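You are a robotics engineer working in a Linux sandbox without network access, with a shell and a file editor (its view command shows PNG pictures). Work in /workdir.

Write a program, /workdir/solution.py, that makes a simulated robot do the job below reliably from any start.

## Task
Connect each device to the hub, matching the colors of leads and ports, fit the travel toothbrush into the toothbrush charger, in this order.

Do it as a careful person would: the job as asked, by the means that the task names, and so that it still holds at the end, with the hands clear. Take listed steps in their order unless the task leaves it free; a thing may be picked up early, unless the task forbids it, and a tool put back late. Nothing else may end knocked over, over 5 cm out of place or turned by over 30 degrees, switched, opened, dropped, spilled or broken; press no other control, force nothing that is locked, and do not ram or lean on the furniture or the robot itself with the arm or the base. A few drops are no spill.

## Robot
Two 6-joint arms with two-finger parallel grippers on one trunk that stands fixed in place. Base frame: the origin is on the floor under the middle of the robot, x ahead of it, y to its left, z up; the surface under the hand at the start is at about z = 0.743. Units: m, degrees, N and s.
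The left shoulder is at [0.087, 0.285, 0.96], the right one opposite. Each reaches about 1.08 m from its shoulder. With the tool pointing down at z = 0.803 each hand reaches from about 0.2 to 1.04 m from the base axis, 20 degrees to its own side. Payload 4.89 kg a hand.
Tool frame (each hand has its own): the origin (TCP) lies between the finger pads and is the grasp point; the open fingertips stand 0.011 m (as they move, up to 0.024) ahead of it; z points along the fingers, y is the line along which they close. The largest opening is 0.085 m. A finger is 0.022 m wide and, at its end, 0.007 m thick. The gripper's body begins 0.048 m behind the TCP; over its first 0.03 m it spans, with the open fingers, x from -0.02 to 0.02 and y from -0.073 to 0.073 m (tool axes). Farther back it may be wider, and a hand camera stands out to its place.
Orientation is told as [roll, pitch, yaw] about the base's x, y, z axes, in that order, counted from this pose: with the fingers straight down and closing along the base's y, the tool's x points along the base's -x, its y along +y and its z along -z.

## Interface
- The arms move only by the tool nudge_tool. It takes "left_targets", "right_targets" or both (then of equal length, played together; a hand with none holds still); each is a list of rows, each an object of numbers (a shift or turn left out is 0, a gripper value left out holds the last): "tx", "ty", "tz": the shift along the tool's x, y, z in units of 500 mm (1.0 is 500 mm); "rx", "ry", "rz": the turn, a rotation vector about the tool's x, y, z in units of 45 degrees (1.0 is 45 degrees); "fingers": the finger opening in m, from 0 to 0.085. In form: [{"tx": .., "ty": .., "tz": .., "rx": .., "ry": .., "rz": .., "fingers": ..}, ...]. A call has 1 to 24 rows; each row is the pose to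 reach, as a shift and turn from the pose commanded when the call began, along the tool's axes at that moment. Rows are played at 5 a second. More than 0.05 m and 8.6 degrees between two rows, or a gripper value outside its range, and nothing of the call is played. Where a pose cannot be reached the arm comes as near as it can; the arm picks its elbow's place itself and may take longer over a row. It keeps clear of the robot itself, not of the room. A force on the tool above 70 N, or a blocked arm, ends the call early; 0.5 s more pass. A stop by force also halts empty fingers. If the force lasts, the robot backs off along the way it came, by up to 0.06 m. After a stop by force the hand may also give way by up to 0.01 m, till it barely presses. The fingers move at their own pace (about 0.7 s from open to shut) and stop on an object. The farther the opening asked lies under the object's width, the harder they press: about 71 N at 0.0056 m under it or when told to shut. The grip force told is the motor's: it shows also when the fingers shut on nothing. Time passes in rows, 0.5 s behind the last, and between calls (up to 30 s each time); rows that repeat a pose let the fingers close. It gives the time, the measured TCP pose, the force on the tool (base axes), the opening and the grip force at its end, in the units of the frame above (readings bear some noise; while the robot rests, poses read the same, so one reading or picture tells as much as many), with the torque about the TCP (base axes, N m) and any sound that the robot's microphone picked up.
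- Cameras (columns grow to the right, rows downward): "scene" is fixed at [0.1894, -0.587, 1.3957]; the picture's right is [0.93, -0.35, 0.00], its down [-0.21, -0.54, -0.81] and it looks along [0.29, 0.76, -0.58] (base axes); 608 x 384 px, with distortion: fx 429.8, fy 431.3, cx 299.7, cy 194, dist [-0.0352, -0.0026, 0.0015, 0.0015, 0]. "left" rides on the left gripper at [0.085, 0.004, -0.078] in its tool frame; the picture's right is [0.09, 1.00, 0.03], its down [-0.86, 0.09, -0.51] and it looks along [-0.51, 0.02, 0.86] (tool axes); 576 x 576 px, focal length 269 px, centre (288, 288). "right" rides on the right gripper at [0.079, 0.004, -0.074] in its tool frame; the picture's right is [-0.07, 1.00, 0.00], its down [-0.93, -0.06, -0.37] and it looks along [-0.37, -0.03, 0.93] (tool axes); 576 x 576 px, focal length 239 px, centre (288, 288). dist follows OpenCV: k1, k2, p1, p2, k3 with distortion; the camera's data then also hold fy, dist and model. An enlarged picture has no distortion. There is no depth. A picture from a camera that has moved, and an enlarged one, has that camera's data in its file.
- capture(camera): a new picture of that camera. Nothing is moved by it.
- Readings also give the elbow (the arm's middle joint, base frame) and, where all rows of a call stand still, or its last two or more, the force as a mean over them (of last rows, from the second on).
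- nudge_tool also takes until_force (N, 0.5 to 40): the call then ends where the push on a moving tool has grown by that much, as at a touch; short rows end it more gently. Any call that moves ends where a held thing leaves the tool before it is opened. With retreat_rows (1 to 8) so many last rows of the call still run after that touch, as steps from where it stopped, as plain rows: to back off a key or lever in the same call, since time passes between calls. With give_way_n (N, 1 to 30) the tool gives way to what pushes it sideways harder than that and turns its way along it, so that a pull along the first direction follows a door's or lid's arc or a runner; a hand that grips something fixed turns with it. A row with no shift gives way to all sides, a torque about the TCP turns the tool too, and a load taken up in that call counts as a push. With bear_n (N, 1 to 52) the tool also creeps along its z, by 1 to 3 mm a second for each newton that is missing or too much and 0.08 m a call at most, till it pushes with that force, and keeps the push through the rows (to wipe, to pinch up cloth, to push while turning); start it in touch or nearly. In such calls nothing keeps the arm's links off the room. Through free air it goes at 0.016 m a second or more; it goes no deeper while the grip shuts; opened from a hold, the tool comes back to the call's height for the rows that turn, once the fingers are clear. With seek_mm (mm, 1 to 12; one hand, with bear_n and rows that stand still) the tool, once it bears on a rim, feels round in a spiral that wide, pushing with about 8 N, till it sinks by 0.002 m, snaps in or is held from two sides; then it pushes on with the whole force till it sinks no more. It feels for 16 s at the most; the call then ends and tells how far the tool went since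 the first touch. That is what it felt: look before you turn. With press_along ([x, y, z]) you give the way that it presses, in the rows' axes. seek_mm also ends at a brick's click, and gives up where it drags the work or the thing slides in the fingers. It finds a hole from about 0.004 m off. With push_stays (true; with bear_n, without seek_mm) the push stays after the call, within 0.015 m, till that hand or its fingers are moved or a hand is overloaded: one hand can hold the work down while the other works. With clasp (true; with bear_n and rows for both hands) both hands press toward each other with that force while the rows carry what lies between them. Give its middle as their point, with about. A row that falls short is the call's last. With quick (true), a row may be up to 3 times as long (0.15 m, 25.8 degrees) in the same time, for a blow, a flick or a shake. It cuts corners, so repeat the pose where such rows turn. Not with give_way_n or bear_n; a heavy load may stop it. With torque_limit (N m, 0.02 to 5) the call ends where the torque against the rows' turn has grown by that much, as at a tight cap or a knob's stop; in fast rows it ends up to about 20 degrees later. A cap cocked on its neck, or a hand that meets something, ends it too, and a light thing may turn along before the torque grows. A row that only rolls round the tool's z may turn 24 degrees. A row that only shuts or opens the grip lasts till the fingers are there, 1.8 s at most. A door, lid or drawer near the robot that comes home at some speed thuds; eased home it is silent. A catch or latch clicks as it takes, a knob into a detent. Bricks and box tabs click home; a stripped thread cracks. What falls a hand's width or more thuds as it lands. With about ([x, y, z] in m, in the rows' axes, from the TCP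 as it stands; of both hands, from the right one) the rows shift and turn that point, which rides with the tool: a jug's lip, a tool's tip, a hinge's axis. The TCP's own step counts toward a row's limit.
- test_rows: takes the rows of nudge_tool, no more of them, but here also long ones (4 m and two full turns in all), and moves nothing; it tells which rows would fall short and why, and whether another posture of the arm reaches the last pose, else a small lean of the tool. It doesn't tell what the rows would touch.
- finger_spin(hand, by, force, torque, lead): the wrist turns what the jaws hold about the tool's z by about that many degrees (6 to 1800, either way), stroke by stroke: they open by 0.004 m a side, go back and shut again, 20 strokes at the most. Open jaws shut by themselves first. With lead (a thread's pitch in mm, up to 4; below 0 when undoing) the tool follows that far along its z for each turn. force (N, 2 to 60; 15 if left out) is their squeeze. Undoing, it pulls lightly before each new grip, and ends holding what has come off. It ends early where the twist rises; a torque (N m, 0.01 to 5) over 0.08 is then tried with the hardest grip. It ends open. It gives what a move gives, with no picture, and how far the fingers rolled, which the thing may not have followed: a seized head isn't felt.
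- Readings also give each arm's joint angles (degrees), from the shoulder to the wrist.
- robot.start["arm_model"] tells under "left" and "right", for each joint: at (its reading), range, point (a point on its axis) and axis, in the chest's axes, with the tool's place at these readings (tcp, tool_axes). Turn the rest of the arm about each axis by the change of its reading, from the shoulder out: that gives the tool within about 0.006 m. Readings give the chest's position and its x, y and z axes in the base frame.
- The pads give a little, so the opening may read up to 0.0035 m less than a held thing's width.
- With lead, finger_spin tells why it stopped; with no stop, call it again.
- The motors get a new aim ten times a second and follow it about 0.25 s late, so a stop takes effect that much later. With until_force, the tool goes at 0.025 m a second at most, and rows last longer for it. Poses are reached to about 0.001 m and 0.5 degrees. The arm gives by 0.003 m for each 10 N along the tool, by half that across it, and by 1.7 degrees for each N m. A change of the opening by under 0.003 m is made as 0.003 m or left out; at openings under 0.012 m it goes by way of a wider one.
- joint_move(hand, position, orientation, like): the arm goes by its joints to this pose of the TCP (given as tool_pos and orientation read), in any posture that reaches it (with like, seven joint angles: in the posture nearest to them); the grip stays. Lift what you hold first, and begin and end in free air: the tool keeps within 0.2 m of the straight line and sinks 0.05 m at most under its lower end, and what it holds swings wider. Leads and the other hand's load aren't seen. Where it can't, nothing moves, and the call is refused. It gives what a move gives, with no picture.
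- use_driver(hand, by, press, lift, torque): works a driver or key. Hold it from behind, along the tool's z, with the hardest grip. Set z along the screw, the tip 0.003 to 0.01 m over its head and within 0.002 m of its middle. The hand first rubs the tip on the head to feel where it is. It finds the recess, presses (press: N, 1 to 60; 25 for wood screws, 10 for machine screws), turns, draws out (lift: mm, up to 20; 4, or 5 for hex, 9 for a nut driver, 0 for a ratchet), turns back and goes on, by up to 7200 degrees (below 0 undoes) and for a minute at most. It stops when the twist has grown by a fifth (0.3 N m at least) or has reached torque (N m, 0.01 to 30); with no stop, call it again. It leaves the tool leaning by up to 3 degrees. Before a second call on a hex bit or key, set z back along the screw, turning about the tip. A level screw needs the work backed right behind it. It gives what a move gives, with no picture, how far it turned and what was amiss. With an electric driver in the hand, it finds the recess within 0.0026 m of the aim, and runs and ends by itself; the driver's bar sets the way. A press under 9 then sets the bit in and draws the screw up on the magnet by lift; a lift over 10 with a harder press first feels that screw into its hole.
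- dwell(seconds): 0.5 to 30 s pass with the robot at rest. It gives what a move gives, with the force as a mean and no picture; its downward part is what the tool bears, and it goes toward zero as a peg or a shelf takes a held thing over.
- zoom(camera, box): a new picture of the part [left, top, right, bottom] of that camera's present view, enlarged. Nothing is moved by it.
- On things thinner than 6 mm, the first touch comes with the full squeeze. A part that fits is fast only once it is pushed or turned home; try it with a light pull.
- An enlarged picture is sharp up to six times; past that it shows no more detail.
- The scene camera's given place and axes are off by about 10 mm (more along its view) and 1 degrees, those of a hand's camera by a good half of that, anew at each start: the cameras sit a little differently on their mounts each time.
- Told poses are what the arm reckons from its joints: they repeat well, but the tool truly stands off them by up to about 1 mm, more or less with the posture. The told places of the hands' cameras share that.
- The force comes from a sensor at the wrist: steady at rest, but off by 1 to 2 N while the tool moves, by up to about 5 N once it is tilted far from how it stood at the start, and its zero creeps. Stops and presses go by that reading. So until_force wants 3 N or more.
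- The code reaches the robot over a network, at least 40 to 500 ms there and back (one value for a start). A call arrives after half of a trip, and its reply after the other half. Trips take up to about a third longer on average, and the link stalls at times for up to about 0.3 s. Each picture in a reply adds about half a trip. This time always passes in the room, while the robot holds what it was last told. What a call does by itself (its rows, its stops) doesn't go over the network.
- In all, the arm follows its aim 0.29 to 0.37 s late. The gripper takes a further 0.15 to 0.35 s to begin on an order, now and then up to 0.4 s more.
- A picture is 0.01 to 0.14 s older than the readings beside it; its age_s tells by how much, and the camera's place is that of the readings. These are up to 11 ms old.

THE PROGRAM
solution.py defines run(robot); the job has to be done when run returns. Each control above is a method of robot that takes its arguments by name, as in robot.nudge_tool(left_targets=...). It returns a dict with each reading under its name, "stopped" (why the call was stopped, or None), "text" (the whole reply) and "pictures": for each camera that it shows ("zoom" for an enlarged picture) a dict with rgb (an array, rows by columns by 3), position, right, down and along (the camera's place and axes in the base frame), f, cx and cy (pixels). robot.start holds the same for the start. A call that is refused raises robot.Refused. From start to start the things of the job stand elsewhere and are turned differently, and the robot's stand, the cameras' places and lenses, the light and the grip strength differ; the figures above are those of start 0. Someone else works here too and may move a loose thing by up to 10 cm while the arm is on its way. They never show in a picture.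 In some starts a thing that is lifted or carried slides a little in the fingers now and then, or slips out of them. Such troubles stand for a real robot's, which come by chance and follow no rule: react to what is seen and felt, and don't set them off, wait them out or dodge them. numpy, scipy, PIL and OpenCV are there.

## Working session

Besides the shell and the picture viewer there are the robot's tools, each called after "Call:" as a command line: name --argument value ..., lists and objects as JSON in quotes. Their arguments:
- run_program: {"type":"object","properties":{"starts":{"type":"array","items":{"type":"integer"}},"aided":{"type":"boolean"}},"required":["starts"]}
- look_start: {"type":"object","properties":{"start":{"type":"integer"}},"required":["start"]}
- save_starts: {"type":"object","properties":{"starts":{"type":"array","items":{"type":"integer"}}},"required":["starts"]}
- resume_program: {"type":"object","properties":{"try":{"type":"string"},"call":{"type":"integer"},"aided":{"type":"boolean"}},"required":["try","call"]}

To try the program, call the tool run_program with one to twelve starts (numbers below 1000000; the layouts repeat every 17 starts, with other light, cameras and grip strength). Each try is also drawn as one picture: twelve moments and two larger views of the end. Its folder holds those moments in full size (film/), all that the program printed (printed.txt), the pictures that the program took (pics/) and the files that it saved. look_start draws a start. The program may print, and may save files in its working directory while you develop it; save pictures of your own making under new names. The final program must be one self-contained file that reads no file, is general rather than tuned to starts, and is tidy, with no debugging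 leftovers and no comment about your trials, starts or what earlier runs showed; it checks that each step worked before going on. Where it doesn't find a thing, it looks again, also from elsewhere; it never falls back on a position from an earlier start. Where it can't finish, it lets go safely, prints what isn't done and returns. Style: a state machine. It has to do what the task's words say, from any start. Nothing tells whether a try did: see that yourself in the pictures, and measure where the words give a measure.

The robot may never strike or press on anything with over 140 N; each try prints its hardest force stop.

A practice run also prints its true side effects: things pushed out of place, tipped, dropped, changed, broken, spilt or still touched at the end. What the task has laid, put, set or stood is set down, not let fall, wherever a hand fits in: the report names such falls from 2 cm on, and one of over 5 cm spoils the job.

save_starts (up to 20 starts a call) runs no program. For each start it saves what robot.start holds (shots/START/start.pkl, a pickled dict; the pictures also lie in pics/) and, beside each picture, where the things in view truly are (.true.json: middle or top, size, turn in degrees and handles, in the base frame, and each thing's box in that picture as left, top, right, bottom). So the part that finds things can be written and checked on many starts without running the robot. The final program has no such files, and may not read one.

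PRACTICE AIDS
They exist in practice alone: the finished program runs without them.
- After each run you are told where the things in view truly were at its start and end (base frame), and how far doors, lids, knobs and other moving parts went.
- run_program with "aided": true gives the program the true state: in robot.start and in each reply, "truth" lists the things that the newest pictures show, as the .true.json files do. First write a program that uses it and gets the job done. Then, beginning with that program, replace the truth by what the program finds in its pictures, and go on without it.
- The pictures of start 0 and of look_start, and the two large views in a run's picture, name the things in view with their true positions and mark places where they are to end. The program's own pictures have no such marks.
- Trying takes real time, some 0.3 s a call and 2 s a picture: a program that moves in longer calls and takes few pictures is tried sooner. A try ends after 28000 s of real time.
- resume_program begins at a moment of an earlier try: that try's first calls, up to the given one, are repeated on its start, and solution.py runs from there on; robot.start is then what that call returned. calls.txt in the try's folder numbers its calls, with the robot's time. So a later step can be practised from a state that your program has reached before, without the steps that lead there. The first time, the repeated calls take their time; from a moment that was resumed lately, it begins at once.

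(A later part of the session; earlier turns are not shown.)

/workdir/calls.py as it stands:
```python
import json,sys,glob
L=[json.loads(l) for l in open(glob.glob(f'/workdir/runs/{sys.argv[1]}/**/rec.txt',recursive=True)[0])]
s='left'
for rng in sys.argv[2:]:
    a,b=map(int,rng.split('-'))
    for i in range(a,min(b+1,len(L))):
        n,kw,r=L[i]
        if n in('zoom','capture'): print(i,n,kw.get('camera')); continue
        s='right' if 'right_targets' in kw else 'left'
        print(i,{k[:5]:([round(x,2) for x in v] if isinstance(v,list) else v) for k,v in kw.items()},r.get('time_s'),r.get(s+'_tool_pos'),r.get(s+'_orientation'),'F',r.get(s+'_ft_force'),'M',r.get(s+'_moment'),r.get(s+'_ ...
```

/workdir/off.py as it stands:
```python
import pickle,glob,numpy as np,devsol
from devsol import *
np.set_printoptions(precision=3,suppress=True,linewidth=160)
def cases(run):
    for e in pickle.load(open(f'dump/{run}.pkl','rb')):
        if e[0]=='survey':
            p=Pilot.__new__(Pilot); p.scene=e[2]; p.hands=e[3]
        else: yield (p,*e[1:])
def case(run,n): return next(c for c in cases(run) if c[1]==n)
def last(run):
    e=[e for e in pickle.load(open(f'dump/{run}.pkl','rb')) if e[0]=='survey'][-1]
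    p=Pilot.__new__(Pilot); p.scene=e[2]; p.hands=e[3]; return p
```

```bash
cd /workdir && cat src/6_survey.py
```

```text
# ------------------------------------------------------------------- finding the loose things

CORD_STEP = 0.008
CORD_LENGTHS = (0.33, 0.48)
PLUG_PATCHES = [((-0.011, 0.011), (-0.005, 0.005), 1), ((-0.027, -0.016), (-0.002, 0.002), 0.3),
                ((0.019, 0.026), (-0.006, 0.006), -0.3), ((-0.011, 0.011), (0.014, 0.019), -0.25),
                ((-0.011, 0.011), (-0.019, -0.014), -0.25)]
SEARCH_STATIONS = [(0.06, -0.33), (-0.14, -0.3), (-0.12, 0), (0.2, 0), (0.2, -0.4),
                   (0.15, 0.35), (-0.12, 0.35)]


def opened(mask, radius):
    return cv2.morphologyEx(mask.astype(np.uint8), cv2.MORPH_OPEN, disc(radius)) > 0


def overhead_views(pilot, attempt):
    """Pictures of the table's middle and both its sides."""
    scene = pilot.scene
    inner = min(pilot.hands, key=lambda hand: abs(to_local(scene.row, place(hand.pose))[1]))
    sight = line_of_sight(scene.facing + (0, 50, -50)[attempt % 3], 30 if attempt else 3)
    views = [pilot.look(inner, to_world(scene.row, (-0.14, 0, 0)), 0.28, sight, SURVEY_HEIGHT)]
    for hand in pilot.hands:
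        pilot.park(hand)
    return views + [hand.zoom(to_world(scene.row, (-0.11, 0.33 * hand.outward, 0)), 0.29)
                    for hand in pilot.hands]


def colour_maps(chart, views, screens):
    """For each colour, where it shows on a chart, taken from the steepest unblocked view."""
    steepness = []
    for view in views:
        free = ~view.paint([box.corners() for box in screens], grow=1)
        steepness.append(unit(view.eye - chart.points)[..., 2] * view.sample(free, chart.points))
    best, seen = np.argmax(steepness, 0), np.max(steepness, 0) > 0.3
    maps = {}
    for colour in COLOURS:
        image = seen * np.choose(best, [view.sample(view.mask[colour], chart.points)
                                        for view in views])
        maps[colour] = image * ~opened(image > 0.5, 0.018 / chart.cell)
    return maps


def views_of(point, views, screens):
    """The views that show a point, the nearest first."""
    showing = [view for view in views if view.frames(view.project(point), 20)
               and not hidden(screens, point, view.eye)]
    return sorted(showing, key=lambda view: length(view.eye - point))


def locate_plugs(scene, colour, chart, image, views):
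    """The loose plugs of a lead, told apart by how well the outline of each kind fits."""
    keys = [key for key in scene.loose if key[0] == colour]
    screens = scene.fixtures() + scene.brush_solids()
    spread = (0.004, 0.004, 0.001, 1, 2, 8, 0.005)
    options = []
    for match in chart.search([(image, PLUG_PATCHES)], np.arange(0, 360, 12), 0.55, 0.024)[:4]:
        showing = views_of(place(match.pose), views, screens)[:1]
        options.append({key: best_supported([
            fit(replace(scene.seated_plug(key), pose=match.pose @ frame(yaw=yaw)), showing,
                spread, (0.004, 0.002), screens) for yaw in (0, 180)]) for key in keys})
        DEBUG('   cand', colour, match.score, to_local(scene.row, place(match.pose))[:2], {k[1]: b.support for k, b in options[-1].items()})
    choices = [{key: option[key] for key, option in zip(keys, picked)
                if option and option[key].support > 0.3}
               for picked in itertools.permutations(options + [None] * len(keys), len(keys))]
    return max(choices, key=lambda choice: sum(plug.support for plug in choice.values()))


def trace_cord(chart, image, first, last):
    """The smooth line through a colour map from the tail of one plug to that of the other."""
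    start, end = (plug.point(-X * PLUG_TAIL) * (1, 1, 0) for plug in (first, last))
    turns = np.linspace(-36, 36, 13)
    paths, yaws, scores = start[None, None], angles(first.pose)[:1] + 180, np.zeros(1)
    best, best_score = None, -np.inf
    for step in range(1, int(CORD_LENGTHS[1] / CORD_STEP)):
        parents = np.repeat(np.arange(len(paths)), len(turns))
        yaws = (yaws[:, None] + turns).ravel()
        tips = paths[parents, -1] + CORD_STEP * direction(yaws)
        fresh = length(paths[parents] - tips[:, None]).min(1) > 0.6 * CORD_STEP
        scores = (scores[:, None] - (turns / 50) ** 2).ravel() + fresh * chart.read(image, tips)
        order = np.argsort(-scores)
        states = np.c_[tips[:, :2] / 0.003, wrap(yaws) / 12].round()[order]
        keep = order[np.sort(np.unique(states, axis=0, return_index=True)[1])[:500]]
        paths = np.hstack([paths[parents[keep]], tips[keep, None]])
        yaws, scores = yaws[keep], scores[keep]
        finish = (scores - 0.4 * step - length(paths[:, -1] - end) / 0.004
                  - np.abs(wrap(yaws - angles(last.pose)[0])) / 20)
        if step * CORD_STEP > CORD_LENGTHS[0] and finish.max() > best_score:
            best, best_score = paths[finish.argmax()], finish.max()
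    return np.vstack([best[:-1], end])


def find_overlaps(cords, chart, maps):
    """At each crossing of two cords, the one whose colour shows there lies on top."""
    for lower, upper in itertools.permutations(cords, 2):
        for point, sense in zip(*crossings(planar(cords[lower]), planar(cords[upper]))):
            spot = (point.real, point.imag, 0) + lattice(*[(-0.001, 0, 0.001)] * 2, 0)
            if chart.read(maps[upper] - maps[lower], spot).mean() > 0:
                yield lower, upper, sense


def still_shows(body, views, screens):
    """False if the views that should show a coloured body show little of it there."""
    shares = []
    for view in views_of(place(body.pose), views, screens):
        colour, outline = body.shape.outlines(to_local(body.pose, view.eye) / body.scale)[0]
        polygon = view.project(body.point(outline)).round().astype(np.int32)
        inside = cv2.fillPoly(np.zeros(view.grey.shape, np.uint8), [polygon], 1)
        inside = cv2.erode(inside, disc(1)) > 0
        if inside.sum() > 20:
            shares.append(view.mask[colour][inside].mean())
    DEBUG('   shows', shares)
    return not shares or max(shares) > 0.3


def survey_leads(scene, views):
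    """Bring the places of the plugs and the runs of the cords up to date."""
    scene.seated = {key for key in scene.seated
                    if still_shows(scene.seated_plug(key), views, scene.obstacles())}
    scene.plugs = {key: scene.seated_plug(key) for key in scene.seated}
    chart = Chart(scene.row @ frame(Z * PLUG_HEIGHT / 2), (-0.42, 0.18), (-0.62, 0.62), 0.0015)
    screens = scene.fixtures() + scene.brush_solids() + scene.plug_solids(scene.seated)
    scene.cords, maps = {}, colour_maps(chart, views, screens)
    for colour, image in maps.items():
        if any(key[0] == colour for key in scene.loose):
            scene.plugs.update(locate_plugs(scene, colour, chart, image, views))
        if all((colour, kind) in scene.plugs for kind in KINDS):
            nearness = 1 / (1 + (ndimage.distance_transform_edt(image < 0.4) / 2) ** 2)
            ends = [scene.plugs[colour, kind] for kind in KINDS]
            scene.cords[colour] = trace_cord(chart, nearness, *ends)
    scene.overlaps = frozenset(find_overlaps(scene.cords, chart, maps))


def band_blobs(view, pixel_size):
    """The middles of the stout blobs that have the band's colour, the largest first."""
    blobs = opened(view.mask[BRUSH_COLOUR], 0.004 / pixel_size).astype(np.uint8)
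    _, _, stats, middles = cv2.connectedComponentsWithStats(blobs)
    return middles[1:][np.argsort(-stats[1:, cv2.CC_STAT_AREA])]


def band_guesses(scene, view):
    """For each blob of its colour, the standing or lying toothbrush that explains it best."""
    scale, screens = scene.charger.scale, scene.fixtures()
    guesses = []
    for pixel in band_blobs(view, view.pixel_size(view.on_level(
            np.array(view.grey.shape) / 2, scene.table)))[:6]:
        standing = frame(view.on_level(pixel, scene.table + BAND_HEIGHT * scale))
        standing = shifted(standing, BRUSH_RADIUS * direction(bearing(place(standing) - view.eye)))
        top = view.on_level(pixel, scene.table + 1.6 * BRUSH_RADIUS * scale)
        lying = frame(top - 0.6 * Z * BRUSH_RADIUS * scale, np.arange(0, 180, 20), -90)
        guesses.append(best_supported([fit_brush(Body(BandShape(), pose, scale), [view], screens)
                                       for pose in (standing, *lying)]))
    return sorted(guesses, key=lambda body: -body.support)


def upright(brush):
    return tilt_of(brush.pose) < 11


def fit_brush(guess, views, screens):
    if upright(guess):
        spread = (0.006, 0.006, 0.0005, 0.3, 0.3, LEVEL, 0.005)
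    else:
        spread = (0.002, 0.006, 0.006, 12, 3, LEVEL, 0.005)
    return fit(guess, views, spread, (0.008, 0.004, 0.002, 0.001), screens)


def fit_leaning_brush(guess, views, screens):
    """The toothbrush at any height and tilt, begun where the rays to its band come together."""
    across, moments = np.zeros((3, 3)), np.zeros(3)
    for view in views:
        blobs = band_blobs(view, view.pixel_size(place(guess.pose)))
        for ray in view.rays(blobs[:1]):
            across += np.eye(3) - np.outer(ray, ray)
            moments += view.eye - ray * (ray @ view.eye)
    if np.linalg.eigvalsh(across)[0] < 0.02:
        return replace(guess, support=0)
    centre = np.linalg.solve(across, moments)
    starts = [frame(centre, yaw, -tilt) for tilt in (25, 50, 75) for yaw in range(0, 360, 45)]
    return best_supported([
        fit(replace(guess, pose=pose), views, (0.008, 0.008, 0.008, 15, 15, LEVEL, 0.005),
            (0.012, 0.008, 0.004, 0.002, 0.001), screens) for pose in starts])


def sights_around(scene, target, slant, screens):
    """Two or three lines of sight to a target, well apart and as little blocked as can be."""
    around = target + lattice(*[(-0.008, 0, 0.008)] * 2, 0.004)
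    blocked = {yaw: hidden(screens, around, target - 0.3 * line_of_sight(yaw, slant)).mean()
               for yaw in scene.facing + np.array([-105, 0, 105, -65, 65, -38, 38, 180, -145, 145])}
    yaws = []
    for yaw in sorted(blocked, key=blocked.get):
        wanted = len(yaws) < (2 if blocked[yaw] else 3)
        if wanted and all(abs(wrap(yaw - other)) > 35 for other in yaws):
            yaws.append(yaw)
    return [line_of_sight(yaw, slant) for yaw in sorted(yaws)]


def handle_contrast(brush, views):
    """How much brighter than its surroundings the place of the toothbrush's thick end is."""
    axis = np.outer(np.linspace(0.006, 0.034, 12) - BAND_HEIGHT, Z)
    contrast = 0
    for view in views:
        across = BRUSH_RADIUS * direction(bearing(to_local(brush.pose, view.eye)) + 90)
        for offset, weight in ((-1.5, -1), (-0.65, 1), (0.65, 1), (1.5, -1)):
            contrast += weight * view.sample(view.grey, brush.point(axis + offset * across)).mean()
    return contrast


def measure_brush(pilot, guess):
    """The toothbrush as seen from several sides, with its foot told from its head."""
    scene, target, screens = pilot.scene, place(guess.pose), pilot.scene.fixtures()
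    views = [pilot.look(pilot.by_nearness(target)[0], target, 0.085, sight)
             for sight in sights_around(scene, target, 35, screens)]
    brush = fit_brush(guess, views, screens)
    DEBUG('   brush', brush)
    if brush.support < 0.65:
        brush = best_supported([brush, fit_leaning_brush(guess, views, screens)])
        DEBUG('   leaning brush', brush)
    if upright(brush):
        return brush
    flipped = replace(brush, pose=brush.pose @ frame(roll=180))
    DEBUG('   ends', handle_contrast(brush, views), handle_contrast(flipped, views))
    possible = [body for body in (brush, flipped)
                if body.point(Z * (BRUSH_LENGTH - BAND_HEIGHT))[2] > scene.table - 0.01]
    return max(possible or [brush], key=lambda body: handle_contrast(body, views))


def brush_candidates(pilot, attempt):
    """Where the toothbrush may be: as last known, then as seen near there and anywhere else."""
    scene = pilot.scene
    stations = [to_world(scene.row, (*spot, BAND_HEIGHT)) for spot in SEARCH_STATIONS]
    if scene.brush:
        yield scene.brush
        stations.insert(0, place(at_height(scene.brush.pose, scene.table)))
    sight = line_of_sight(scene.facing + (0, 50, -50)[attempt % 3], 25)
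    for station in stations:
        view = pilot.look(pilot.by_nearness(station)[0], station, 0.2, sight, SURVEY_HEIGHT)
        yield from [guess for guess in band_guesses(scene, view)[:2]
                    if guess.support > (0.2 if attempt else 0.4)]
    yield Body(BandShape(), frame(scene.cup(CUP_FLOOR + BAND_HEIGHT)), scene.charger.scale)


def find_brush(pilot, attempt):
    for guess in brush_candidates(pilot, attempt):
        DEBUG('   brush guess', guess)
        brush = measure_brush(pilot, guess)
        if brush.support > 0.55:
            return brush
    raise Setback("the toothbrush is not in sight")


def inspect_plug(pilot, hand, key):
    """A loose plug as measured from close by, and the points taken up by leads around it.

    Seen from so near, it may turn out to be the plug at the lead's other end.
    """
    scene, guess = pilot.scene, pilot.scene.plugs[key].pose
    screens = scene.obstacles() + scene.plug_solids(scene.seated)
    views = [pilot.look(hand, place(guess) + 0.01 * Z, 0.075, sight)
             for sight in sights_around(scene, place(guess), 27, screens)]
    fits = []
    for home in [scene.seated_plug(end) for end in scene.loose if end[0] == key[0]]:
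        rolled = frame(0.002 * Z, roll=90 if home.shape.kind == FLAT else 45)
        levels = frame(place(guess), angles(guess)[0] + np.array([0, 180]))
        poses = [*levels, *levels @ rolled]
        if length(place(guess)[:2] - place(home.pose)[:2]) < 0.03:
            poses += [home.pose, home.pose @ frame(-0.006 * X)]
        fits += [fit(replace(home, pose=pose), views, (0.004, 0.004, 0.003, 12, 8, 8, 0.005),
                     screens=screens) for pose in poses]
    plug = best_supported(fits)
    DEBUG('inspect', key, plug.shape.kind[0], plug, DEBUG.true((key[0], plug.shape.kind), plug))
    if plug.support < 0.45:
        raise Setback(f"the {name_of(key)} is not where it was seen")
    return plug, clutter_around(plug, views, scene.table)


def clutter_around(plug, views, table):
    """Points near a plug that the views agree to be part of a cord or of another plug."""
    level = frame((*place(plug.pose)[:2], table), angles(plug.pose)[0])
    local = lattice(np.arange(-0.068, 0.058, 0.001), np.arange(-0.033, 0.033, 0.001),
                    np.arange(0.0015, 0.056, 0.0012)).reshape(-1, 3)
    past_tail = -local[:, 0] - PLUG_TAIL * plug.scale
    own_cord = ((past_tail > -0.003) & (np.abs(local[:, 1]) < 0.003 + 0.35 * past_tail)
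                & (local[:, 2] < plug.point(-X * PLUG_TAIL)[2] - table + 0.004))
    points = to_world(level, local[~own_cord])
    on_plug, votes = 0, []
    for view in views:
        size = view.pixel_size(place(plug.pose))
        pixels = view.project(points)
        outline = view.paint([plug.point(solid) for solid in plug.shape.solids], 0.001 / size)
        on_plug = on_plug + lookup(outline, pixels)
        votes.append([lookup(cv2.erode(mask.astype(np.uint8), disc(0.0007 / size)), pixels) > 0.5
                      for mask in view.mask.values()])
    votes, most = np.array(votes), min(2, len(views))
    return points[votes.any(1).all(0) & (votes.sum(0).max(0) >= most) & (on_plug < most - 0.5)]


def measure_seated_plug(scene, key, views):
    """A plug in its port, which may stand out of it by some millimetres."""
    home = scene.seated_plug(key)
    return best_supported([
        fit(replace(home, pose=home.pose @ frame(-X * out)), views,
            (0.003, 0.002, 0.0003, 1, 2, 3, 0.005), (0.003, 0.0015, 0.001))
        for out in (0, 0.005)])
```

```bash
cd /workdir && cat lg sb; cat runs/022_start212/printed.txt | head -60; cat pics.py | head -40
```

```text
#!/bin/bash
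# lg RUN FROM TO [extra exclusion regex]
awk -v a=$2 -v b=$3 '{n=substr($1,2)+0; if(n>=a&&n<=b)print}' runs/$1/log.txt | grep -Ev "so far|cand|brush guess|shows|== (SURVEY|CHOOSE|RECOVER|CARRY_PLUG|PUSH_PLUG|FIND_BRUSH)|brush margin|ranks${4:+|$4}" | sed -E 's/the force on the tool changed.*/force/; s/ ylr//g; s/ [0-9]+s\]/]/; s/, /,/g; s/ tilt 90//' | cut -c1-200
#!/bin/bash
# sb RUN [before] [max]: context of each setback
./lg $1 0 9999 'survey|miss|brush|== ' | grep -m${3:-20} -B${2:-6} SETBACK
PICK_PLUG: the green flat plug is not where it was seen
CARRY_PLUG: the thing was held up on its way
LAY_PLUG: the thing was held up on its way
RECOVER: the left hand was stopped in row 11 (left hand): the force on the tool changed by as much as was asked; the commanded pose now lies on the row's line, as far along as the tool got
LAY_PLUG: there is no clear way to carry the thing
LAY_PLUG: there is no clear way to carry the thing
LAY_PLUG: there is no clear way to carry the thing
LAY_PLUG: there is no clear way to carry the thing
LAY_PLUG: there is no clear way to carry the thing
LAY_PLUG: there is no clear way to carry the thing
LAY_PLUG: there is no clear way to carry the thing
LAY_PLUG: there is no clear way to carry the thing
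LAY_PLUG: there is no clear way to carry the thing
LAY_PLUG: there is no clear way to carry the thing
LAY_PLUG: there is no clear way to carry the thing
LAY_PLUG: there is no clear way to carry the thing
LAY_PLUG: there is no clear way to carry the thing
LAY_PLUG: there is no clear way to carry the thing
LAY_PLUG: there is no clear way to carry the thing
LAY_PLUG: there is no clear way to carry the thing
LAY_PLUG: there is no clear way to carry the thing
LAY_PLUG: there is no clear way to carry the thing
CHOOSE: no loose plug can be found and taken
PICK_PLUG: the orange flat plug is not where it was seen
PICK_PLUG: the orange flat plug is not where it was seen
PICK_PLUG: the orange flat plug is not where it was seen
PICK_PLUG: the orange flat plug is not where it was seen
PICK_PLUG: the orange flat plug is not where it was seen
PICK_PLUG: the orange flat plug is not where it was seen
PICK_PLUG: the orange flat plug is not where it was seen
PICK_PLUG: the orange flat plug is not where it was seen
PICK_PLUG: the orange flat plug is not where it was seen
Not done: the orange flat plug is not in its port.
Not done: the blue flat plug is not in its port.
Not done: the toothbrush is not in its charger.
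# pics.py RUN cols size call...   : tile the pictures returned by these calls
import sys,cv2,numpy as np,replay
run,cols,size=sys.argv[1],int(sys.argv[2]),int(sys.argv[3])
want=set()
for a in sys.argv[4:]:
    r=list(map(int,a.split('-'))); want|=set(range(r[0],r[-1]+1))
ims=[]
for i,(n,kw,r) in enumerate(replay.records(run)):
    if i in want:
        for p in r['pictures'].values():
            im=cv2.resize(cv2.imread(p['file']),(size,size),interpolation=cv2.INTER_AREA); cv2.putText(im,str(i),(3,16),0,0.6,(0,255,255),2); ims.append(im)
while len(ims)%cols: ims.append(ims[0]*0)
cv2.imwrite('v/t.png',np.vstack([np.hstack(ims[k:k+cols]) for k in range(0,len(ims),cols)]))
```

```bash
cd /workdir && ./lg 022_start212 30 275 'pushed|regauge|hover|across' | head -120
```

```text
[48] hub <[644.5,-70.1,750.8] [-4.9,-0.0,0.0] sc 0.926 sup 0.97> bias [0.3,-0.9025,1.039]
[48] == FIND_DEVICES 
[72] rim {orange: 0.0131,green: 0.4017,blue: 0.004951}
[82]    brush <[538.0,-351.0,807.9] [-0.0,0.2,-0.1] sc 0.944 sup 0.79>
[82] brush ERR [0.9,-1.0,-1.5] 14 tilt 0
[87] survey {of: (0.83 [-0.4,-1.9,0.9] -1),or: (0.96 [1.0,-1.7,1.1] 1),gf: (0.85 [0.5,-1.8,0.5] -2),gr: (0.95 [0.9,-1.2,0.9] 2),bf: (0.91 [1.1,-1.5,0.6] 1),br: (0.97 [1.3,-1.4,1.0] 1)} missing () {o: 
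[87] == PICK_BRUSH 
[87] grip right [-8.7,0.0,6.8] [0.0,52.0,0.0] open 0.0552 run 0 direct True cost 0 gap 0.01289
[92] == PARK_BRUSH 
[92] carry route (0) gap 0.05798
[96]    >> stopped in row 13 (right hand): force
[104]    brush <[627.4,-399.3,807.9] [-4.8,-0.2,-0.1] sc 0.948 sup 0.79>
[104] brush ERR [0.5,-1.3,-1.5] 9 tilt 0
[109] survey {of: (0.83 [-0.2,-2.2,0.9] -1),or: (0.96 [1.1,-1.8,1.1] 0),gf: (0.84 [0.5,-2.0,0.5] -3),gr: (0.95 [1.2,-1.6,0.9] 2),bf: (0.92 [1.3,-2.0,0.6] 1),br: (0.97 [1.3,-1.7,1.1] 1)} missing () {o:
[109]    brush miss [-65.09,-500.86,-46.97]
[109] == PICK_PLUG (blue round)
[115] inspect (blue round) r <[563.1,-107.2,747.2] [-20.3,-0.1,2.1] sc 0.957 sup 0.93> ERR [1.1,-1.2,1.2] 1
[115] grip right [-10.1,-0.0,21.7] [0.0,25.0,0.0] open 0.02444 run 0 direct True cost 0 gap 0.06917
[120] carry route (0) gap 0.01984
[126]    >> stopped in row 12 (right hand): force
[127]    >> heard: snap
[133] port (blue round) [-0.4,-0.3,0.0] [0.1,0.6,-0.1] 0.9542 home ERR [1.0,-1.4,0.6] 0 tilt 91
[138] survey {of: (0.82 [-0.4,-1.8,0.9] -0),or: (0.96 [1.0,-1.7,1.2] 1),gf: (0.73 [0.8,-0.5,0.8] 1),gr: (0.95 [1.6,-1.0,0.9] 1),bf: (0.89 [0.8,-0.9,0.4] 1)} missing () {o: 0.73,g: 0.43,b: 0.43}
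[138]    brush miss [-65.09,-500.86,-46.97]
[138] == PICK_PLUG (blue flat)
[144] inspect (blue flat) f <[565.7,97.0,746.8] [40.1,-0.3,-0.7] sc 0.919 sup 0.91> ERR [0.7,-1.0,0.8] 0
[144] grip right [-10.1,0.0,21.9] [-0.0,25.0,0.0] open 0.02762 run 0 direct True cost 0 gap 0.07375
[149] carry route (0) gap 0.01918
[155]    >> stopped in row 11 (right hand): force
[156]    >> heard: snap
[162] port (blue flat) [0.4,-0.3,-0.1] [0.1,0.9,-0.2] 0.9278 home ERR [0.6,-1.2,0.9] 0 tilt 91
[167] survey {of: (0.83 [-0.6,-2.2,0.9] -1),or: (0.96 [1.0,-1.9,1.2] 1),gf: (0.35 [-39.3,-297.9,1.3] 136),gr: (0.88 [-25.7,299.8,1.5] 38)} missing () {o: 0.73,g: 0.73,b: 0.42}
[167]    brush miss [-65.09,-500.86,-46.97]
[167] == PICK_PLUG (green flat)
[173] inspect (green flat) r <[515.6,-98.0,747.8] [-14.0,-1.2,26.2] sc 0.951 sup 0.25> ERR [-65.4,4.0,1.8] -6
[173] !! SETBACK PICK_PLUG the green flat plug is not where it was seen
[179]    brush <[627.4,-399.2,808.0] [-4.8,-0.0,-0.3] sc 0.947 sup 0.80>
[179] brush ERR [0.4,-1.2,-1.4] 9 tilt 0
[184] survey {of: (0.83 [-0.5,-2.1,0.9] -1),or: (0.96 [1.1,-1.7,1.2] 1),gf: (0.38 [28.2,-299.3,1.2] 131),gr: (0.88 [-25.7,299.9,1.5] 38)} missing () {o: 0.73,g: 0.79,b: 0.42}
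[184]    brush miss [-64.93,-501.13,-46.71]
[184] == PICK_PLUG (green round)
[190] inspect (green round) f <[556.4,199.4,746.3] [31.2,-0.0,-0.2] sc 0.919 sup 0.86> ERR [1.4,-0.6,0.3] 0
[190] grip left [-10.1,0.0,22.4] [0.0,25.0,-0.0] open 0.02763 run 0 direct True cost 0 gap 0.09485
[195] carry route (0) gap 0.01868
[201]    >> stopped in row 10 (left hand): force
[203]    >> heard: snap
[209] port (green flat) [0.1,0.1,-0.1] [-0.2,0.5,0.2] 0.9363 home ERR [0.6,-1.0,0.9] 0 tilt 91
[214] survey {of: (0.83 [-1.0,-1.6,0.9] -1),or: (0.96 [1.0,-1.7,1.2] 1),gr: (0.73 [0.9,-1.7,1.1] -2)} missing () {o: 0.4,g: 0.42,b: 0.42}
[214]    brush miss [-64.93,-501.13,-46.71]
[214] == PICK_PLUG (green round)
[220] inspect (green round) r <[576.6,-105.6,747.6] [13.7,-0.5,0.5] sc 0.958 sup 0.72> ERR [0.6,-0.6,1.6] -0
[220] grip left [-10.1,0.0,21.6] [-0.0,25.0,0.0] open 0.02446 run 0 direct True cost 5.8 gap 0.055
[225] carry route (0) gap 0.01937
[226]    >> stopped in row 19 (left hand): force
[227] !! SETBACK CARRY_PLUG the thing was held up on its way
[228] == LAY_PLUG (green round)
[228] carry route (0) gap 0.0648
[229]    >> stopped in row 11 (left hand): force
[230] !! SETBACK LAY_PLUG the thing was held up on its way
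[236]    >> stopped in row 15 (left hand): force
[238]    >> stopped in row 11 (left hand): force
[238] !! SETBACK RECOVER the left hand was stopped in row 11 (left hand): force
[239]    >> heard: pop
[246]    brush <[627.4,-399.2,808.0] [-4.8,0.0,0.1] sc 0.948 sup 0.80>
[246] brush ERR [0.4,-1.3,-1.3] 9 tilt 0
[251] survey {of: (0.82 [-0.6,-1.8,0.9] -0),or: (0.96 [1.1,-1.8,1.2] 1),gr: (0.96 [1.4,-1.0,-3.0] 1 tilt 75),bf: (0.54 [2.8,-1.4,-2.0] -5)} missing () {o: 0.73,g: 0.43,b: 0.42}
[251]    brush miss [-64.84,-500.69,-46.83]
[251] == PICK_PLUG (green round)
[257] inspect (green round) r <[578.4,-34.1,750.2] [67.5,-15.2,-1.5] sc 0.958 sup 0.91> ERR [0.4,-1.1,0.2] -0 tilt 75
[257] grip right [-9.4,0.0,19.0] [-0.0,25.0,0.0] open 0.02446 run 0 direct True cost 2 gap 0.02724
[263] carry route (0) gap 0.01838
[270]    >> stopped in row 10 (right hand): force
[271]    >> heard: snap
```

```bash
cd /workdir && python3 calls.py 022_start212 222-242
```

```text
222 {'left_': 18, 'until': 8.0} 559.4 [0.555, -0.1112, 0.7971] [0.2, -24.6, 13.3] F [0.9, -0.5, 0.6] M [0.06, 0.12, 0.08] 0.0243 
223 zoom left
224 {'left_': 10, 'until': 5.0} 562.6 [0.566, -0.1087, 0.7689] [-0.3, -24.6, 13.8] F [1.1, -1.0, 0.3] M [0.1, 0.14, 0.09] 0.0243 
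225 {'left_': 2} 564.4 [0.5671, -0.109, 0.769] [-0.3, -24.6, 13.8] F [1.4, -1.2, 0.2] M [0.1, 0.13, 0.09] 0.0124 
226 {'left_': 21, 'until': 5.0} 575.1 [0.5631, -0.0216, 0.8564] [0.0, -24.9, 6.1] F [1.2, -2.2, -1.7] M [0.08, 0.1, 0.04] 0.0124 stopped in row 19 (left hand): the force on the tool changed by as much as was asked; the commanded pose now l
227 {'left_': 2} 576.4 [0.5632, -0.0221, 0.8569] [0.0, -24.9, 6.1] F [1.3, -2.1, -1.4] M [0.07, 0.13, 0.05] 0.0124 
228 {'left_': 2} 577.6 [0.5632, -0.0221, 0.8569] [0.0, -24.9, 6.1] F [1.4, -2.3, -1.3] M [0.11, 0.16, 0.07] 0.0124 
229 {'left_': 12, 'until': 5.0} 584.3 [0.563, -0.0213, 0.8558] [-0.2, -24.8, 5.8] F [1.6, -2.6, -1.7] M [0.06, 0.2, 0.02] 0.0124 stopped in row 11 (left hand): the force on the tool changed by as much as was asked; the commanded pose now l
230 {'left_': 2} 585.5 [0.5632, -0.022, 0.8564] [-0.2, -24.7, 6.2] F [1.1, -2.6, -1.8] M [0.06, 0.13, 0.02] 0.0124 
231 {'left_': 2} 586.7 [0.5632, -0.0219, 0.8564] [-0.2, -24.7, 6.2] F [1.2, -2.4, -1.7] M [0.04, 0.13, 0.01] 0.0124 
232 {'left_': 20, 'until': 3.5} 591.6 [0.5636, -0.0218, 0.8384] [-0.2, -24.8, 6.3] F [1.2, -1.3, 0.2] M [0.15, 0.17, 0.12] 0.0124 
233 {'left_': 20, 'until': 3.5} 596.4 [0.563, -0.0218, 0.8187] [-0.2, -24.8, 6.3] F [1.5, -1.2, 0.1] M [0.15, 0.18, 0.11] 0.0124 
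234 {'left_': 21, 'until': 3.5} 601.5 [0.5633, -0.0218, 0.7989] [-0.2, -24.8, 6.3] F [0.6, -0.9, 0.1] M [0.1, 0.07, 0.08] 0.0124 
235 {'left_': 20, 'until': 3.5} 606.3 [0.5632, -0.0216, 0.7798] [-0.2, -24.8, 5.8] F [1.3, -0.7, 0.2] M [0.09, 0.18, 0.08] 0.0124 
236 {'left_': 20, 'until': 3.5} 609.9 [0.5628, -0.0218, 0.7689] [-0.2, -24.8, 6.3] F [1.2, -0.7, 1.3] M [0.06, 0.15, 0.07] 0.0124 stopped in row 15 (left hand): the force on the tool changed by as much as was asked; the commanded pose now l
237 {'left_': 2} 611.6 [0.5628, -0.0218, 0.7689] [-0.2, -24.8, 6.3] F [1.2, -0.7, 0.7] M [0.07, 0.18, 0.08] 0.0248 
238 {'left_': 21, 'until': 8.0} 617.3 [0.5519, -0.0245, 0.86] [-0.1, -24.7, 6.2] F [2.2, -4.0, -2.3] M [0.25, 0.22, 0.11] 0.0251 stopped in row 11 (left hand): the force on the tool changed by as much as was asked; the commanded pose now l
239 {'left_': 10} 620.3 [0.5386, -0.0237, 1.0018] [-0.2, -24.8, 6.3] F [1.0, -1.0, 0.1] M [0.13, 0.11, 0.06] 0.0248 heard: pop
240 {'left_': 14} 623.9 [0.5849, 0.3955, 1.1614] [0.0, -0.1, -5.0] F [0.1, 0.6, -0.6] M [-0.1, -0.01, 0.0] 0.0853 
241 {'right': 13} 627.4 [0.7259, -0.316, 0.9998] [0.0, -11.8, -65.0] F [0.2, -0.9, 0.6] M [0.1, 0.03, 0.02] 0.0853 
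242 zoom right
```

```bash
cd /workdir && python3 pics.py 022_start212 4 440 210-223 247-251
```

```text
(no output)
```

View /workdir/v/t.png

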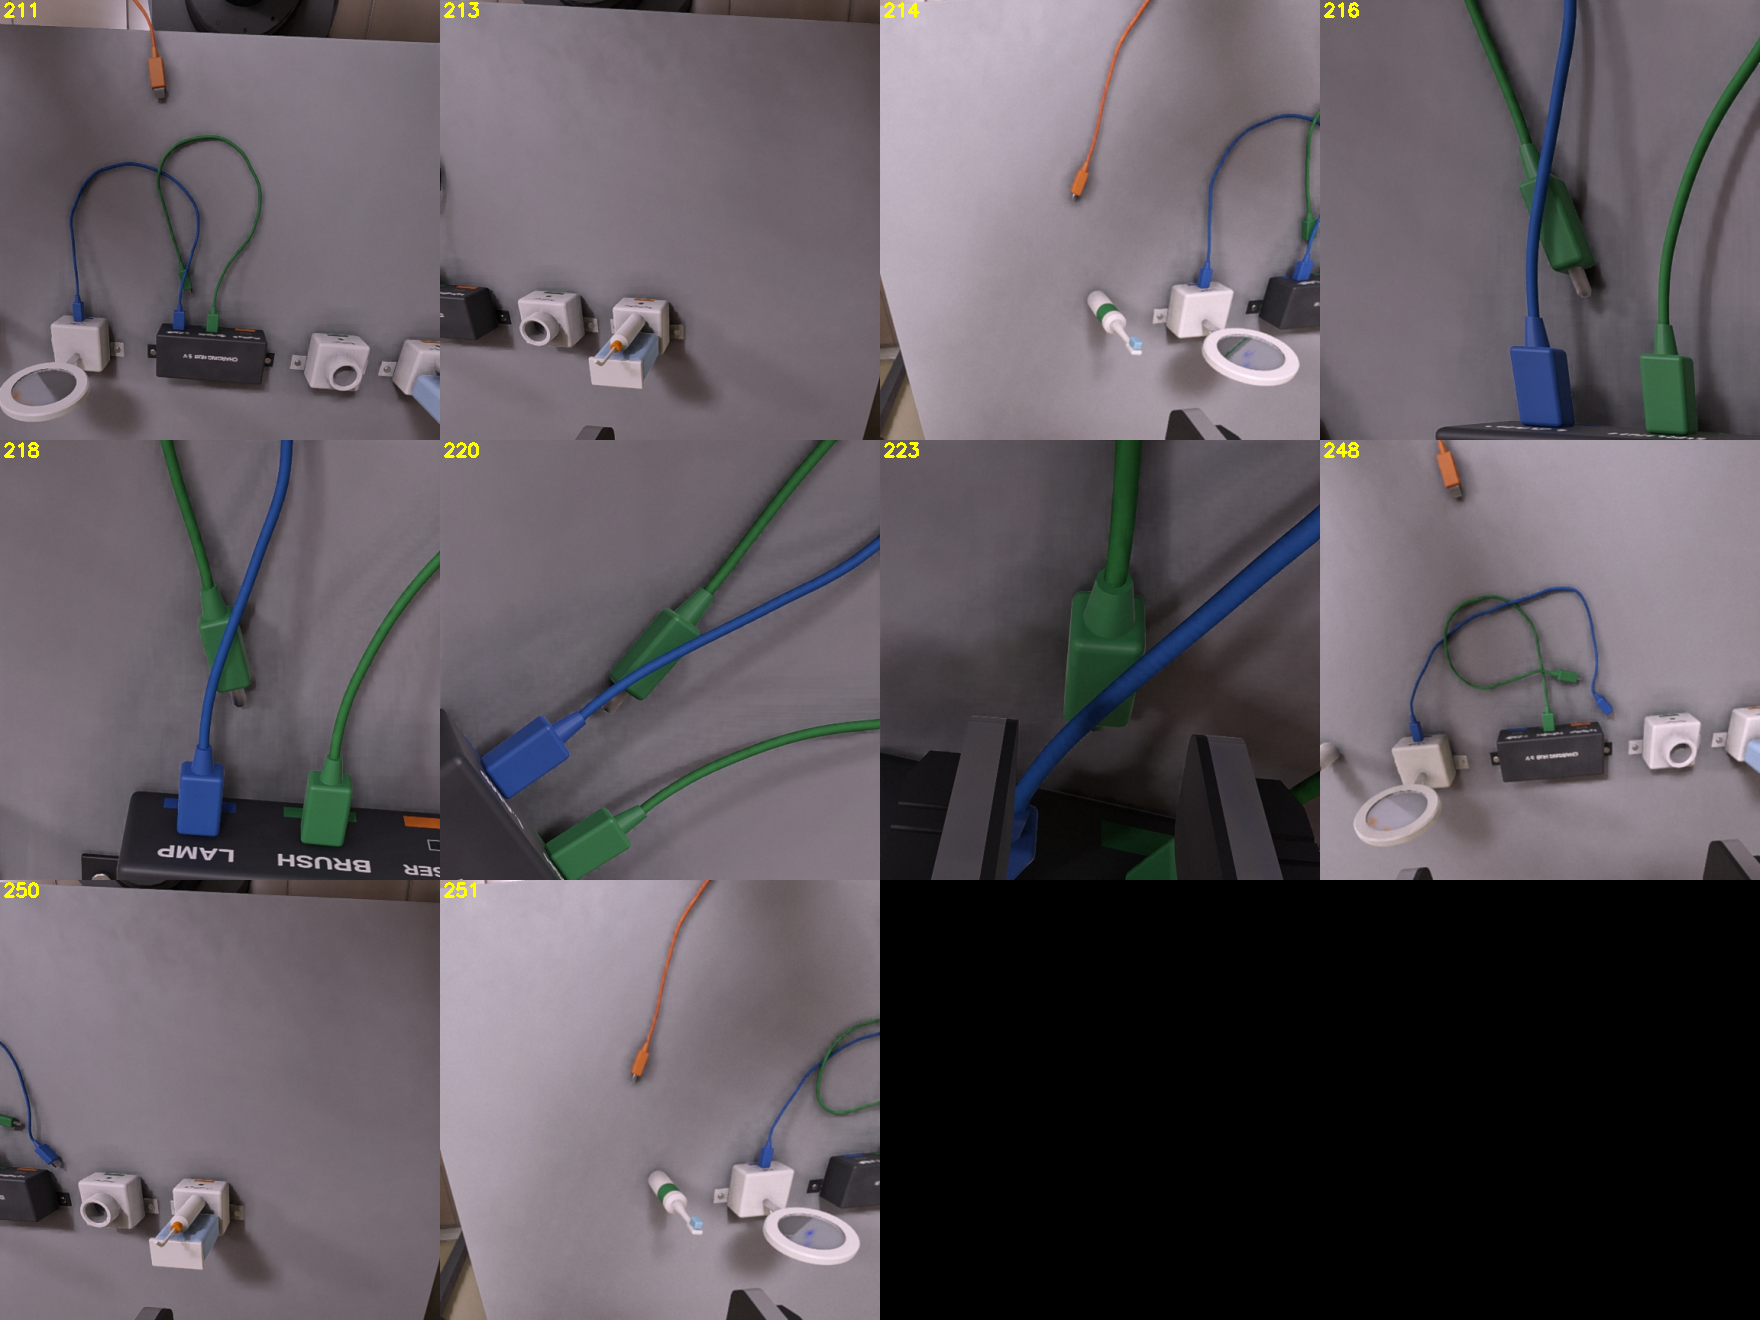

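```bash
cd /workdir && ./lg 022_start212 276 9999 'pushed|regauge|hover|across|brush' | grep -v "^\[[0-9]*\] == LAY" | awk 'NR<22 || /orange/' | head -50; cat t15.py; cat dump.py; ls dump | head -40 | tr '\n' ' '
```

```text
[277] port (green round) [-0.3,-0.3,0.1] [0.1,0.2,-0.4] 0.948 home ERR [1.0,-1.4,0.7] 0 tilt 91
[282] survey {of: (0.83 [-0.1,-1.8,0.9] -0),or: (0.97 [1.3,-1.7,1.2] 1),bf: (0.53 [2.3,0.8,-2.0] 1)} missing () {o: 0.75,g: 0.43,b: 0.43}
[282] == PICK_PLUG (blue flat)
[288] inspect (blue flat) f <[627.8,10.4,749.5] [28.9,-0.3,101.1] sc 0.920 sup 0.91> ERR [0.8,-0.6,0.5] -0
[288] grip right [-10.1,20.0,0.0] [25.0,0.0,-90.0] open 0.02396 run 0 direct False cost 6 gap 0.01053
[293] carry route (17) gap -1
[293] !! SETBACK LAY_PLUG there is no clear way to carry the thing
[294] carry route (17) gap -1
[294] !! SETBACK LAY_PLUG there is no clear way to carry the thing
[296]    >> stopped in row 5 (right hand): force
[309] survey {of: (0.83 [-0.4,-1.9,0.9] -0),or: (0.96 [0.9,-1.7,1.2] 0),bf: (0.51 [2.1,0.1,-1.9] -0)} missing () {o: 0.72,g: 0.42,b: 0.42}
[309] == PICK_PLUG (blue flat)
[315] inspect (blue flat) f <[628.9,8.6,748.9] [27.8,-0.1,99.7] sc 0.919 sup 0.89> ERR [0.9,-1.4,-0.1] -0
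[315] grip left [-10.1,20.1,0.0] [25.0,0.0,-90.0] open 0.02394 run 0 direct False cost 8 gap 0.009615
[321] carry route (33) gap -1
[321] !! SETBACK LAY_PLUG there is no clear way to carry the thing
[322] carry route (33) gap -1
[322] !! SETBACK LAY_PLUG there is no clear way to carry the thing
[324]    >> stopped in row 5 (left hand): force
[338] survey {of: (0.83 [-0.5,-2.1,0.9] -1),or: (0.96 [1.0,-1.5,1.2] 1),bf: (0.53 [2.2,0.2,-2.0] 0)} missing () {o: 0.73,g: 0.42,b: 0.43}
[338] == PICK_PLUG (blue flat)
[392] == PICK_PLUG (orange round)
[398] inspect (orange round) r <[468.2,-415.8,746.7] [-27.9,-0.1,0.9] sc 0.968 sup 0.95> ERR [1.2,-1.8,0.7] 0
[418] port (orange round) [-0.3,-0.6,0.1] [-0.2,-0.1,0.2] 0.9318 home ERR [1.3,-0.6,0.3] 0 tilt 91
[423] survey {bf: (0.51 [3.4,-2.0,-2.0] -5)} missing ((orange flat)) {g: 0.43,b: 0.43}
[452] survey {bf: (0.53 [3.8,-2.2,-1.8] -3)} missing ((orange flat)) {g: 0.43,b: 0.43}
[481] survey {bf: (0.55 [3.2,-2.5,-1.8] -2)} missing ((orange flat)) {g: 0.43,b: 0.43}
[509] survey {bf: (0.54 [2.6,-2.6,-0.7] -1)} missing ((orange flat)) {g: 0.43,b: 0.43}
[536] survey {bf: (0.54 [3.1,-2.9,-0.7] -2)} missing ((orange flat)) {g: 0.42,b: 0.43}
[565] survey {bf: (0.53 [3.5,-2.8,-0.6] -1)} missing ((orange flat)) {g: 0.42,b: 0.43}
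[576] == PICK_PLUG (orange flat)
[582] inspect (orange flat) f <[318.5,97.1,747.4] [-75.2,0.0,0.0] sc 0.926 sup 0.00> ERR [-2.5,-103.9,148.4] 176 tilt 12
[582] !! SETBACK PICK_PLUG the orange flat plug is not where it was seen
[593] == PICK_PLUG (orange flat)
[599] inspect (orange flat) f <[318.7,98.1,747.5] [-75.7,0.0,0.0] sc 0.926 sup 0.00> ERR [-2.3,-102.9,148.5] 175 tilt 12
[599] !! SETBACK PICK_PLUG the orange flat plug is not where it was seen
[610] == PICK_PLUG (orange flat)
[616] inspect (orange flat) f <[318.4,97.5,747.5] [-75.3,0.0,0.0] sc 0.926 sup 0.00> ERR [-2.6,-103.5,148.5] 176 tilt 12
[616] !! SETBACK PICK_PLUG the orange flat plug is not where it was seen
[627] == PICK_PLUG (orange flat)
[633] inspect (orange flat) f <[318.7,97.8,747.5] [-75.4,0.0,0.0] sc 0.926 sup 0.00> ERR [-2.3,-103.2,148.5] 176 tilt 12
[633] !! SETBACK PICK_PLUG the orange flat plug is not where it was seen
[644] == PICK_PLUG (orange flat)
[650] inspect (orange flat) f <[318.4,97.9,747.5] [-75.3,0.0,0.0] sc 0.926 sup 0.00> ERR [-2.6,-103.1,148.5] 176 tilt 12
[650] !! SETBACK PICK_PLUG the orange flat plug is not where it was seen
[661] == PICK_PLUG (orange flat)
[667] inspect (orange flat) f <[318.4,97.7,747.5] [-75.4,0.0,0.0] sc 0.926 sup 0.00> ERR [-2.6,-103.3,148.5] 176 tilt 12
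[667] !! SETBACK PICK_PLUG the orange flat plug is not where it was seen
[678] == PICK_PLUG (orange flat)
[684] inspect (orange flat) f <[318.9,98.1,747.5] [-75.2,0.0,0.0] sc 0.926 sup 0.00> ERR [-2.1,-102.9,148.5] 176 tilt 12
# offline pick + carry feasibility for plugs near the row
from off import *
import sys,os,copy
DEBUG.out=open(os.devnull,'w')
def first(run):
    e=pickle.load(open(f'dump/{run}.pkl','rb'))[0]
    p=Pilot.__new__(Pilot); p.scene=e[2]; p.hands=e[3]; return p
def put(hand,pose,opening):
    y,l,r=angles(pose); hand.reply={**hand.reply,hand.side+'_orientation':[r,-l,y],hand.side+'_tool_pos':place(pose)-hand.bias,hand.side+'_grip_width':opening}
got={}
devsol.carry=lambda grip,poses,**k: got.update(poses=np.array(poses))
def trial(p,key,pose):
    s=p.scene; plug=replace(s.seated_plug(key),pose=pose); s.plugs[key]=plug
    hands=p.by_nearness(place(pose),place(s.seated_plug(key).pose))
    grips=[replace(g,cost=g.cost+2*r) for r,h in enumerate(hands) for g in plug_grips(p,h,key,plug,np.zeros((0,3)))]
    out=''
    try:
        g,route=best_grip(p,grips,[],0.03); put(g.hand,g.pose,g.width)
        out=f'{g.hand.side} {angles(g.relation).round()} direct {g.direct} cost {g.cost:.1f} '
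        goal=s.seated_plug(key).pose@frame(-X*STANDOFF) if g.direct else shifted(free_plug_spot(p,g,key),0.012*Z)
        out+=f'goal {to_local(s.row,place(goal))[:2]} '
        carry_plug(p,g,key,goal,5)
        top=got['poses'][:,2,3].max()-s.table
        return top,out+f'top {top:.3f}'
    except Setback as e: return 9,out+str(e)
if __name__=='__main__':
    p=first('014_start5'); s=p.scene
    T=frame((0.637,-0.001,0),-7)@frame(X*0.0146)@inverse(at_height(s.row,0))
    s.hub=replace(s.hub,pose=T@s.hub.pose); s.devices={c:replace(d,pose=T@d.pose) for c,d in s.devices.items()}; s.charger=s.devices['green']
    s.brush=replace(s.brush,pose=frame((0.612,-0.36,s.brush.pose[2,3])))
    key=('orange',ROUND); s.seated=set(PLUGS)-{key}; s.plugs={k:s.seated_plug(k) for k in s.seated}; s.cords={}
    pose=frame((0.698,-0.268,s.table+0.0065),10)
    print(to_local(s.row,place(pose)),to_local(s.row,place(s.brush.pose)),trial(p,key,pose))
    s.brush=None; print(trial(p,key,pose))
import sys,pickle,copy,os,importlib.util,numpy as np
run=sys.argv[1]
spec=importlib.util.spec_from_file_location('devsol',f'runs/devsol_{run[:3]}.py'); D=importlib.util.module_from_spec(spec); sys.modules['devsol']=D; spec.loader.exec_module(D)
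import replay
out=[]
def hands():
    hs=[]
    for h in D.DEBUG.things['pilot'].hands:
        c=copy.copy(h); c.robot=None; c.reply={k:v for k,v in h.reply.items() if k not in('pictures','truth')}; hs.append(copy.deepcopy(c))
    return hs
maps={}
_cm=D.colour_maps
def cm(chart,views,screens):
    r=_cm(chart,views,screens); maps['m']={c:(255*v).astype(np.uint8) for c,v in r.items()}; return r
D.colour_maps=cm
D.DEBUG.survey=lambda scene,views: out.append(('survey',D.DEBUG.n,copy.deepcopy(scene),hands(),maps['m']))
w=D.DEBUG.watch
def watch(**k):
    w(**k)
    if 'clutter' in k: out.append(('inspect',D.DEBUG.n,D.DEBUG.things['job'].key,k['plug'],k['clutter']))
D.DEBUG.watch=watch; D.DEBUG.out=open(os.devnull,'w')
replay.replay(run,int(sys.argv[2]) if len(sys.argv)>2 else None); pickle.dump(out,open(f'dump/{run}.pkl','wb')); print(run,len(out),D.DEBUG.n)
014_start0.pkl 014_start1.pkl 014_start10.pkl 014_start11.pkl 014_start12.pkl 014_start13.pkl 014_start14.pkl 014_start16.pkl 014_start3.pkl 014_start5.pkl 014_start7.pkl 014_start8.pkl 015_start10.pkl 015_start23.pkl 016_start10.pkl 016_start18.pkl 016_start25.pkl 016_start29.pkl 016_start31.pkl 019_start25.pkl 019_start31.pkl 019_start36.pkl 019_start37.pkl 019_start38.pkl 019_start40.pkl 019_start42.pkl 019_start43.pkl 
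```

```bash
cd /workdir && cat off.py t16.py; sed -n 1,200p replay.py
```

```text
import pickle,glob,numpy as np,devsol
from devsol import *
np.set_printoptions(precision=3,suppress=True,linewidth=160)
def cases(run):
    for e in pickle.load(open(f'dump/{run}.pkl','rb')):
        if e[0]=='survey':
            p=Pilot.__new__(Pilot); p.scene=e[2]; p.hands=e[3]
        else: yield (p,*e[1:])
def case(run,n): return next(c for c in cases(run) if c[1]==n)
def last(run):
    e=[e for e in pickle.load(open(f'dump/{run}.pkl','rb')) if e[0]=='survey'][-1]
    p=Pilot.__new__(Pilot); p.scene=e[2]; p.hands=e[3]; return p
from t15 import *
import time
rng=np.random.default_rng(int(sys.argv[1])); runs=[f[5:-4] for f in sorted(glob.glob('dump/01[49]*'))]; n=bad=0; t0=time.time()
while n<int(sys.argv[2]):
    run=runs[rng.integers(len(runs))]; p=first(run); s=p.scene
    key=PLUGS[rng.integers(6)]; d,y,yaw=rng.uniform(-0.08,0.1),rng.uniform(-0.42,0.45),rng.normal(0,60)
    pose=s.row@frame((d,y,0.0065),yaw); anch=rng.random()<0.5
    s.seated=set(PLUGS)-{key}-(set() if anch else {partner_of(key)}); s.plugs={k:s.seated_plug(k) for k in s.seated}; s.cords={}
    if gap_to(s.fixtures(),to_world(pose,np.outer(np.linspace(-0.07,0.022,8),X))).min()<0.01: continue
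    if anch and length(place(pose)-place(s.plugs[partner_of(key)].pose))+max(d,0)*0.6>0.38: continue
    s.plugs[key]=replace(s.seated_plug(key),pose=pose)
    if y<-0.1: s.brush=replace(s.brush,pose=at_height(s.row@frame((rng.uniform(-0.15,0.15),rng.uniform(-0.45,-0.27),0)),s.brush.pose[2,3]))
    if brush_margin(s,place(s.brush.pose))[0]<0: continue
    n+=1; top,out=trial(p,key,pose)
    if top>0.2: bad+=1; print(run[9:],key[0][0]+key[1][0],'A'*anch,f'{d:.3f} {y:.3f} {yaw:.0f} brush',to_local(s.row,place(s.brush.pose))[:2]-(d,y),out)
print(n,bad,(time.time()-t0)/n)
import sys,pickle,numpy as np,cv2,glob
import json
def records(run):
    files={c:iter(sorted(glob.glob(f'runs/{run}/pics/*_{c}.png'),key=lambda f:int(f.split('/')[-1].split('_')[0]))) for c in ('left','right','scene','zoom')}
    for line in open(glob.glob(f'runs/{run}/**/rec.txt',recursive=True)[0]):
        rec=json.loads(line)
        for c,p in rec[2]['pictures'].items(): p['file']=next(files[c],None)
        yield rec
def decode(r):
    r=dict(r); r['pictures']={k:dict(p) for k,p in r['pictures'].items()}
    for p in r['pictures'].values():
        if p['file'] is None: raise End('no more pictures')
        im=cv2.imread(p['file'])[:,:,::-1]
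        if int(im.sum())!=p['rgb']: print('picture differs',p['file'])
        p['rgb']=im
    return r
class End(BaseException): pass
class Fake:
    fake=True
    class Refused(Exception): pass
    def __init__(s,run,stop=None):
        s.it=records(run); s.start=decode(next(s.it)[2]); s.n=0; s.stop=stop
    def __getattr__(s,name):
        def call(**kw):
            s.n+=1
            if s.stop and s.n>s.stop: raise End('stop')
            rec=next(s.it,None)
            if rec is None or rec[0]!=name: raise End(f'diverged at {s.n}: {name} vs {rec and rec[0]}')
            return decode(rec[2])
        return call
def replay(run,stop=None):
    import devsol
    devsol.DEBUG.n=0; devsol.DEBUG.truth.clear()
    try: devsol.run(Fake(run,stop))
    except End as e: print(e)
    return devsol.DEBUG.things
if __name__=='__main__': replay(sys.argv[1],int(sys.argv[2]) if len(sys.argv)>2 else None)
```

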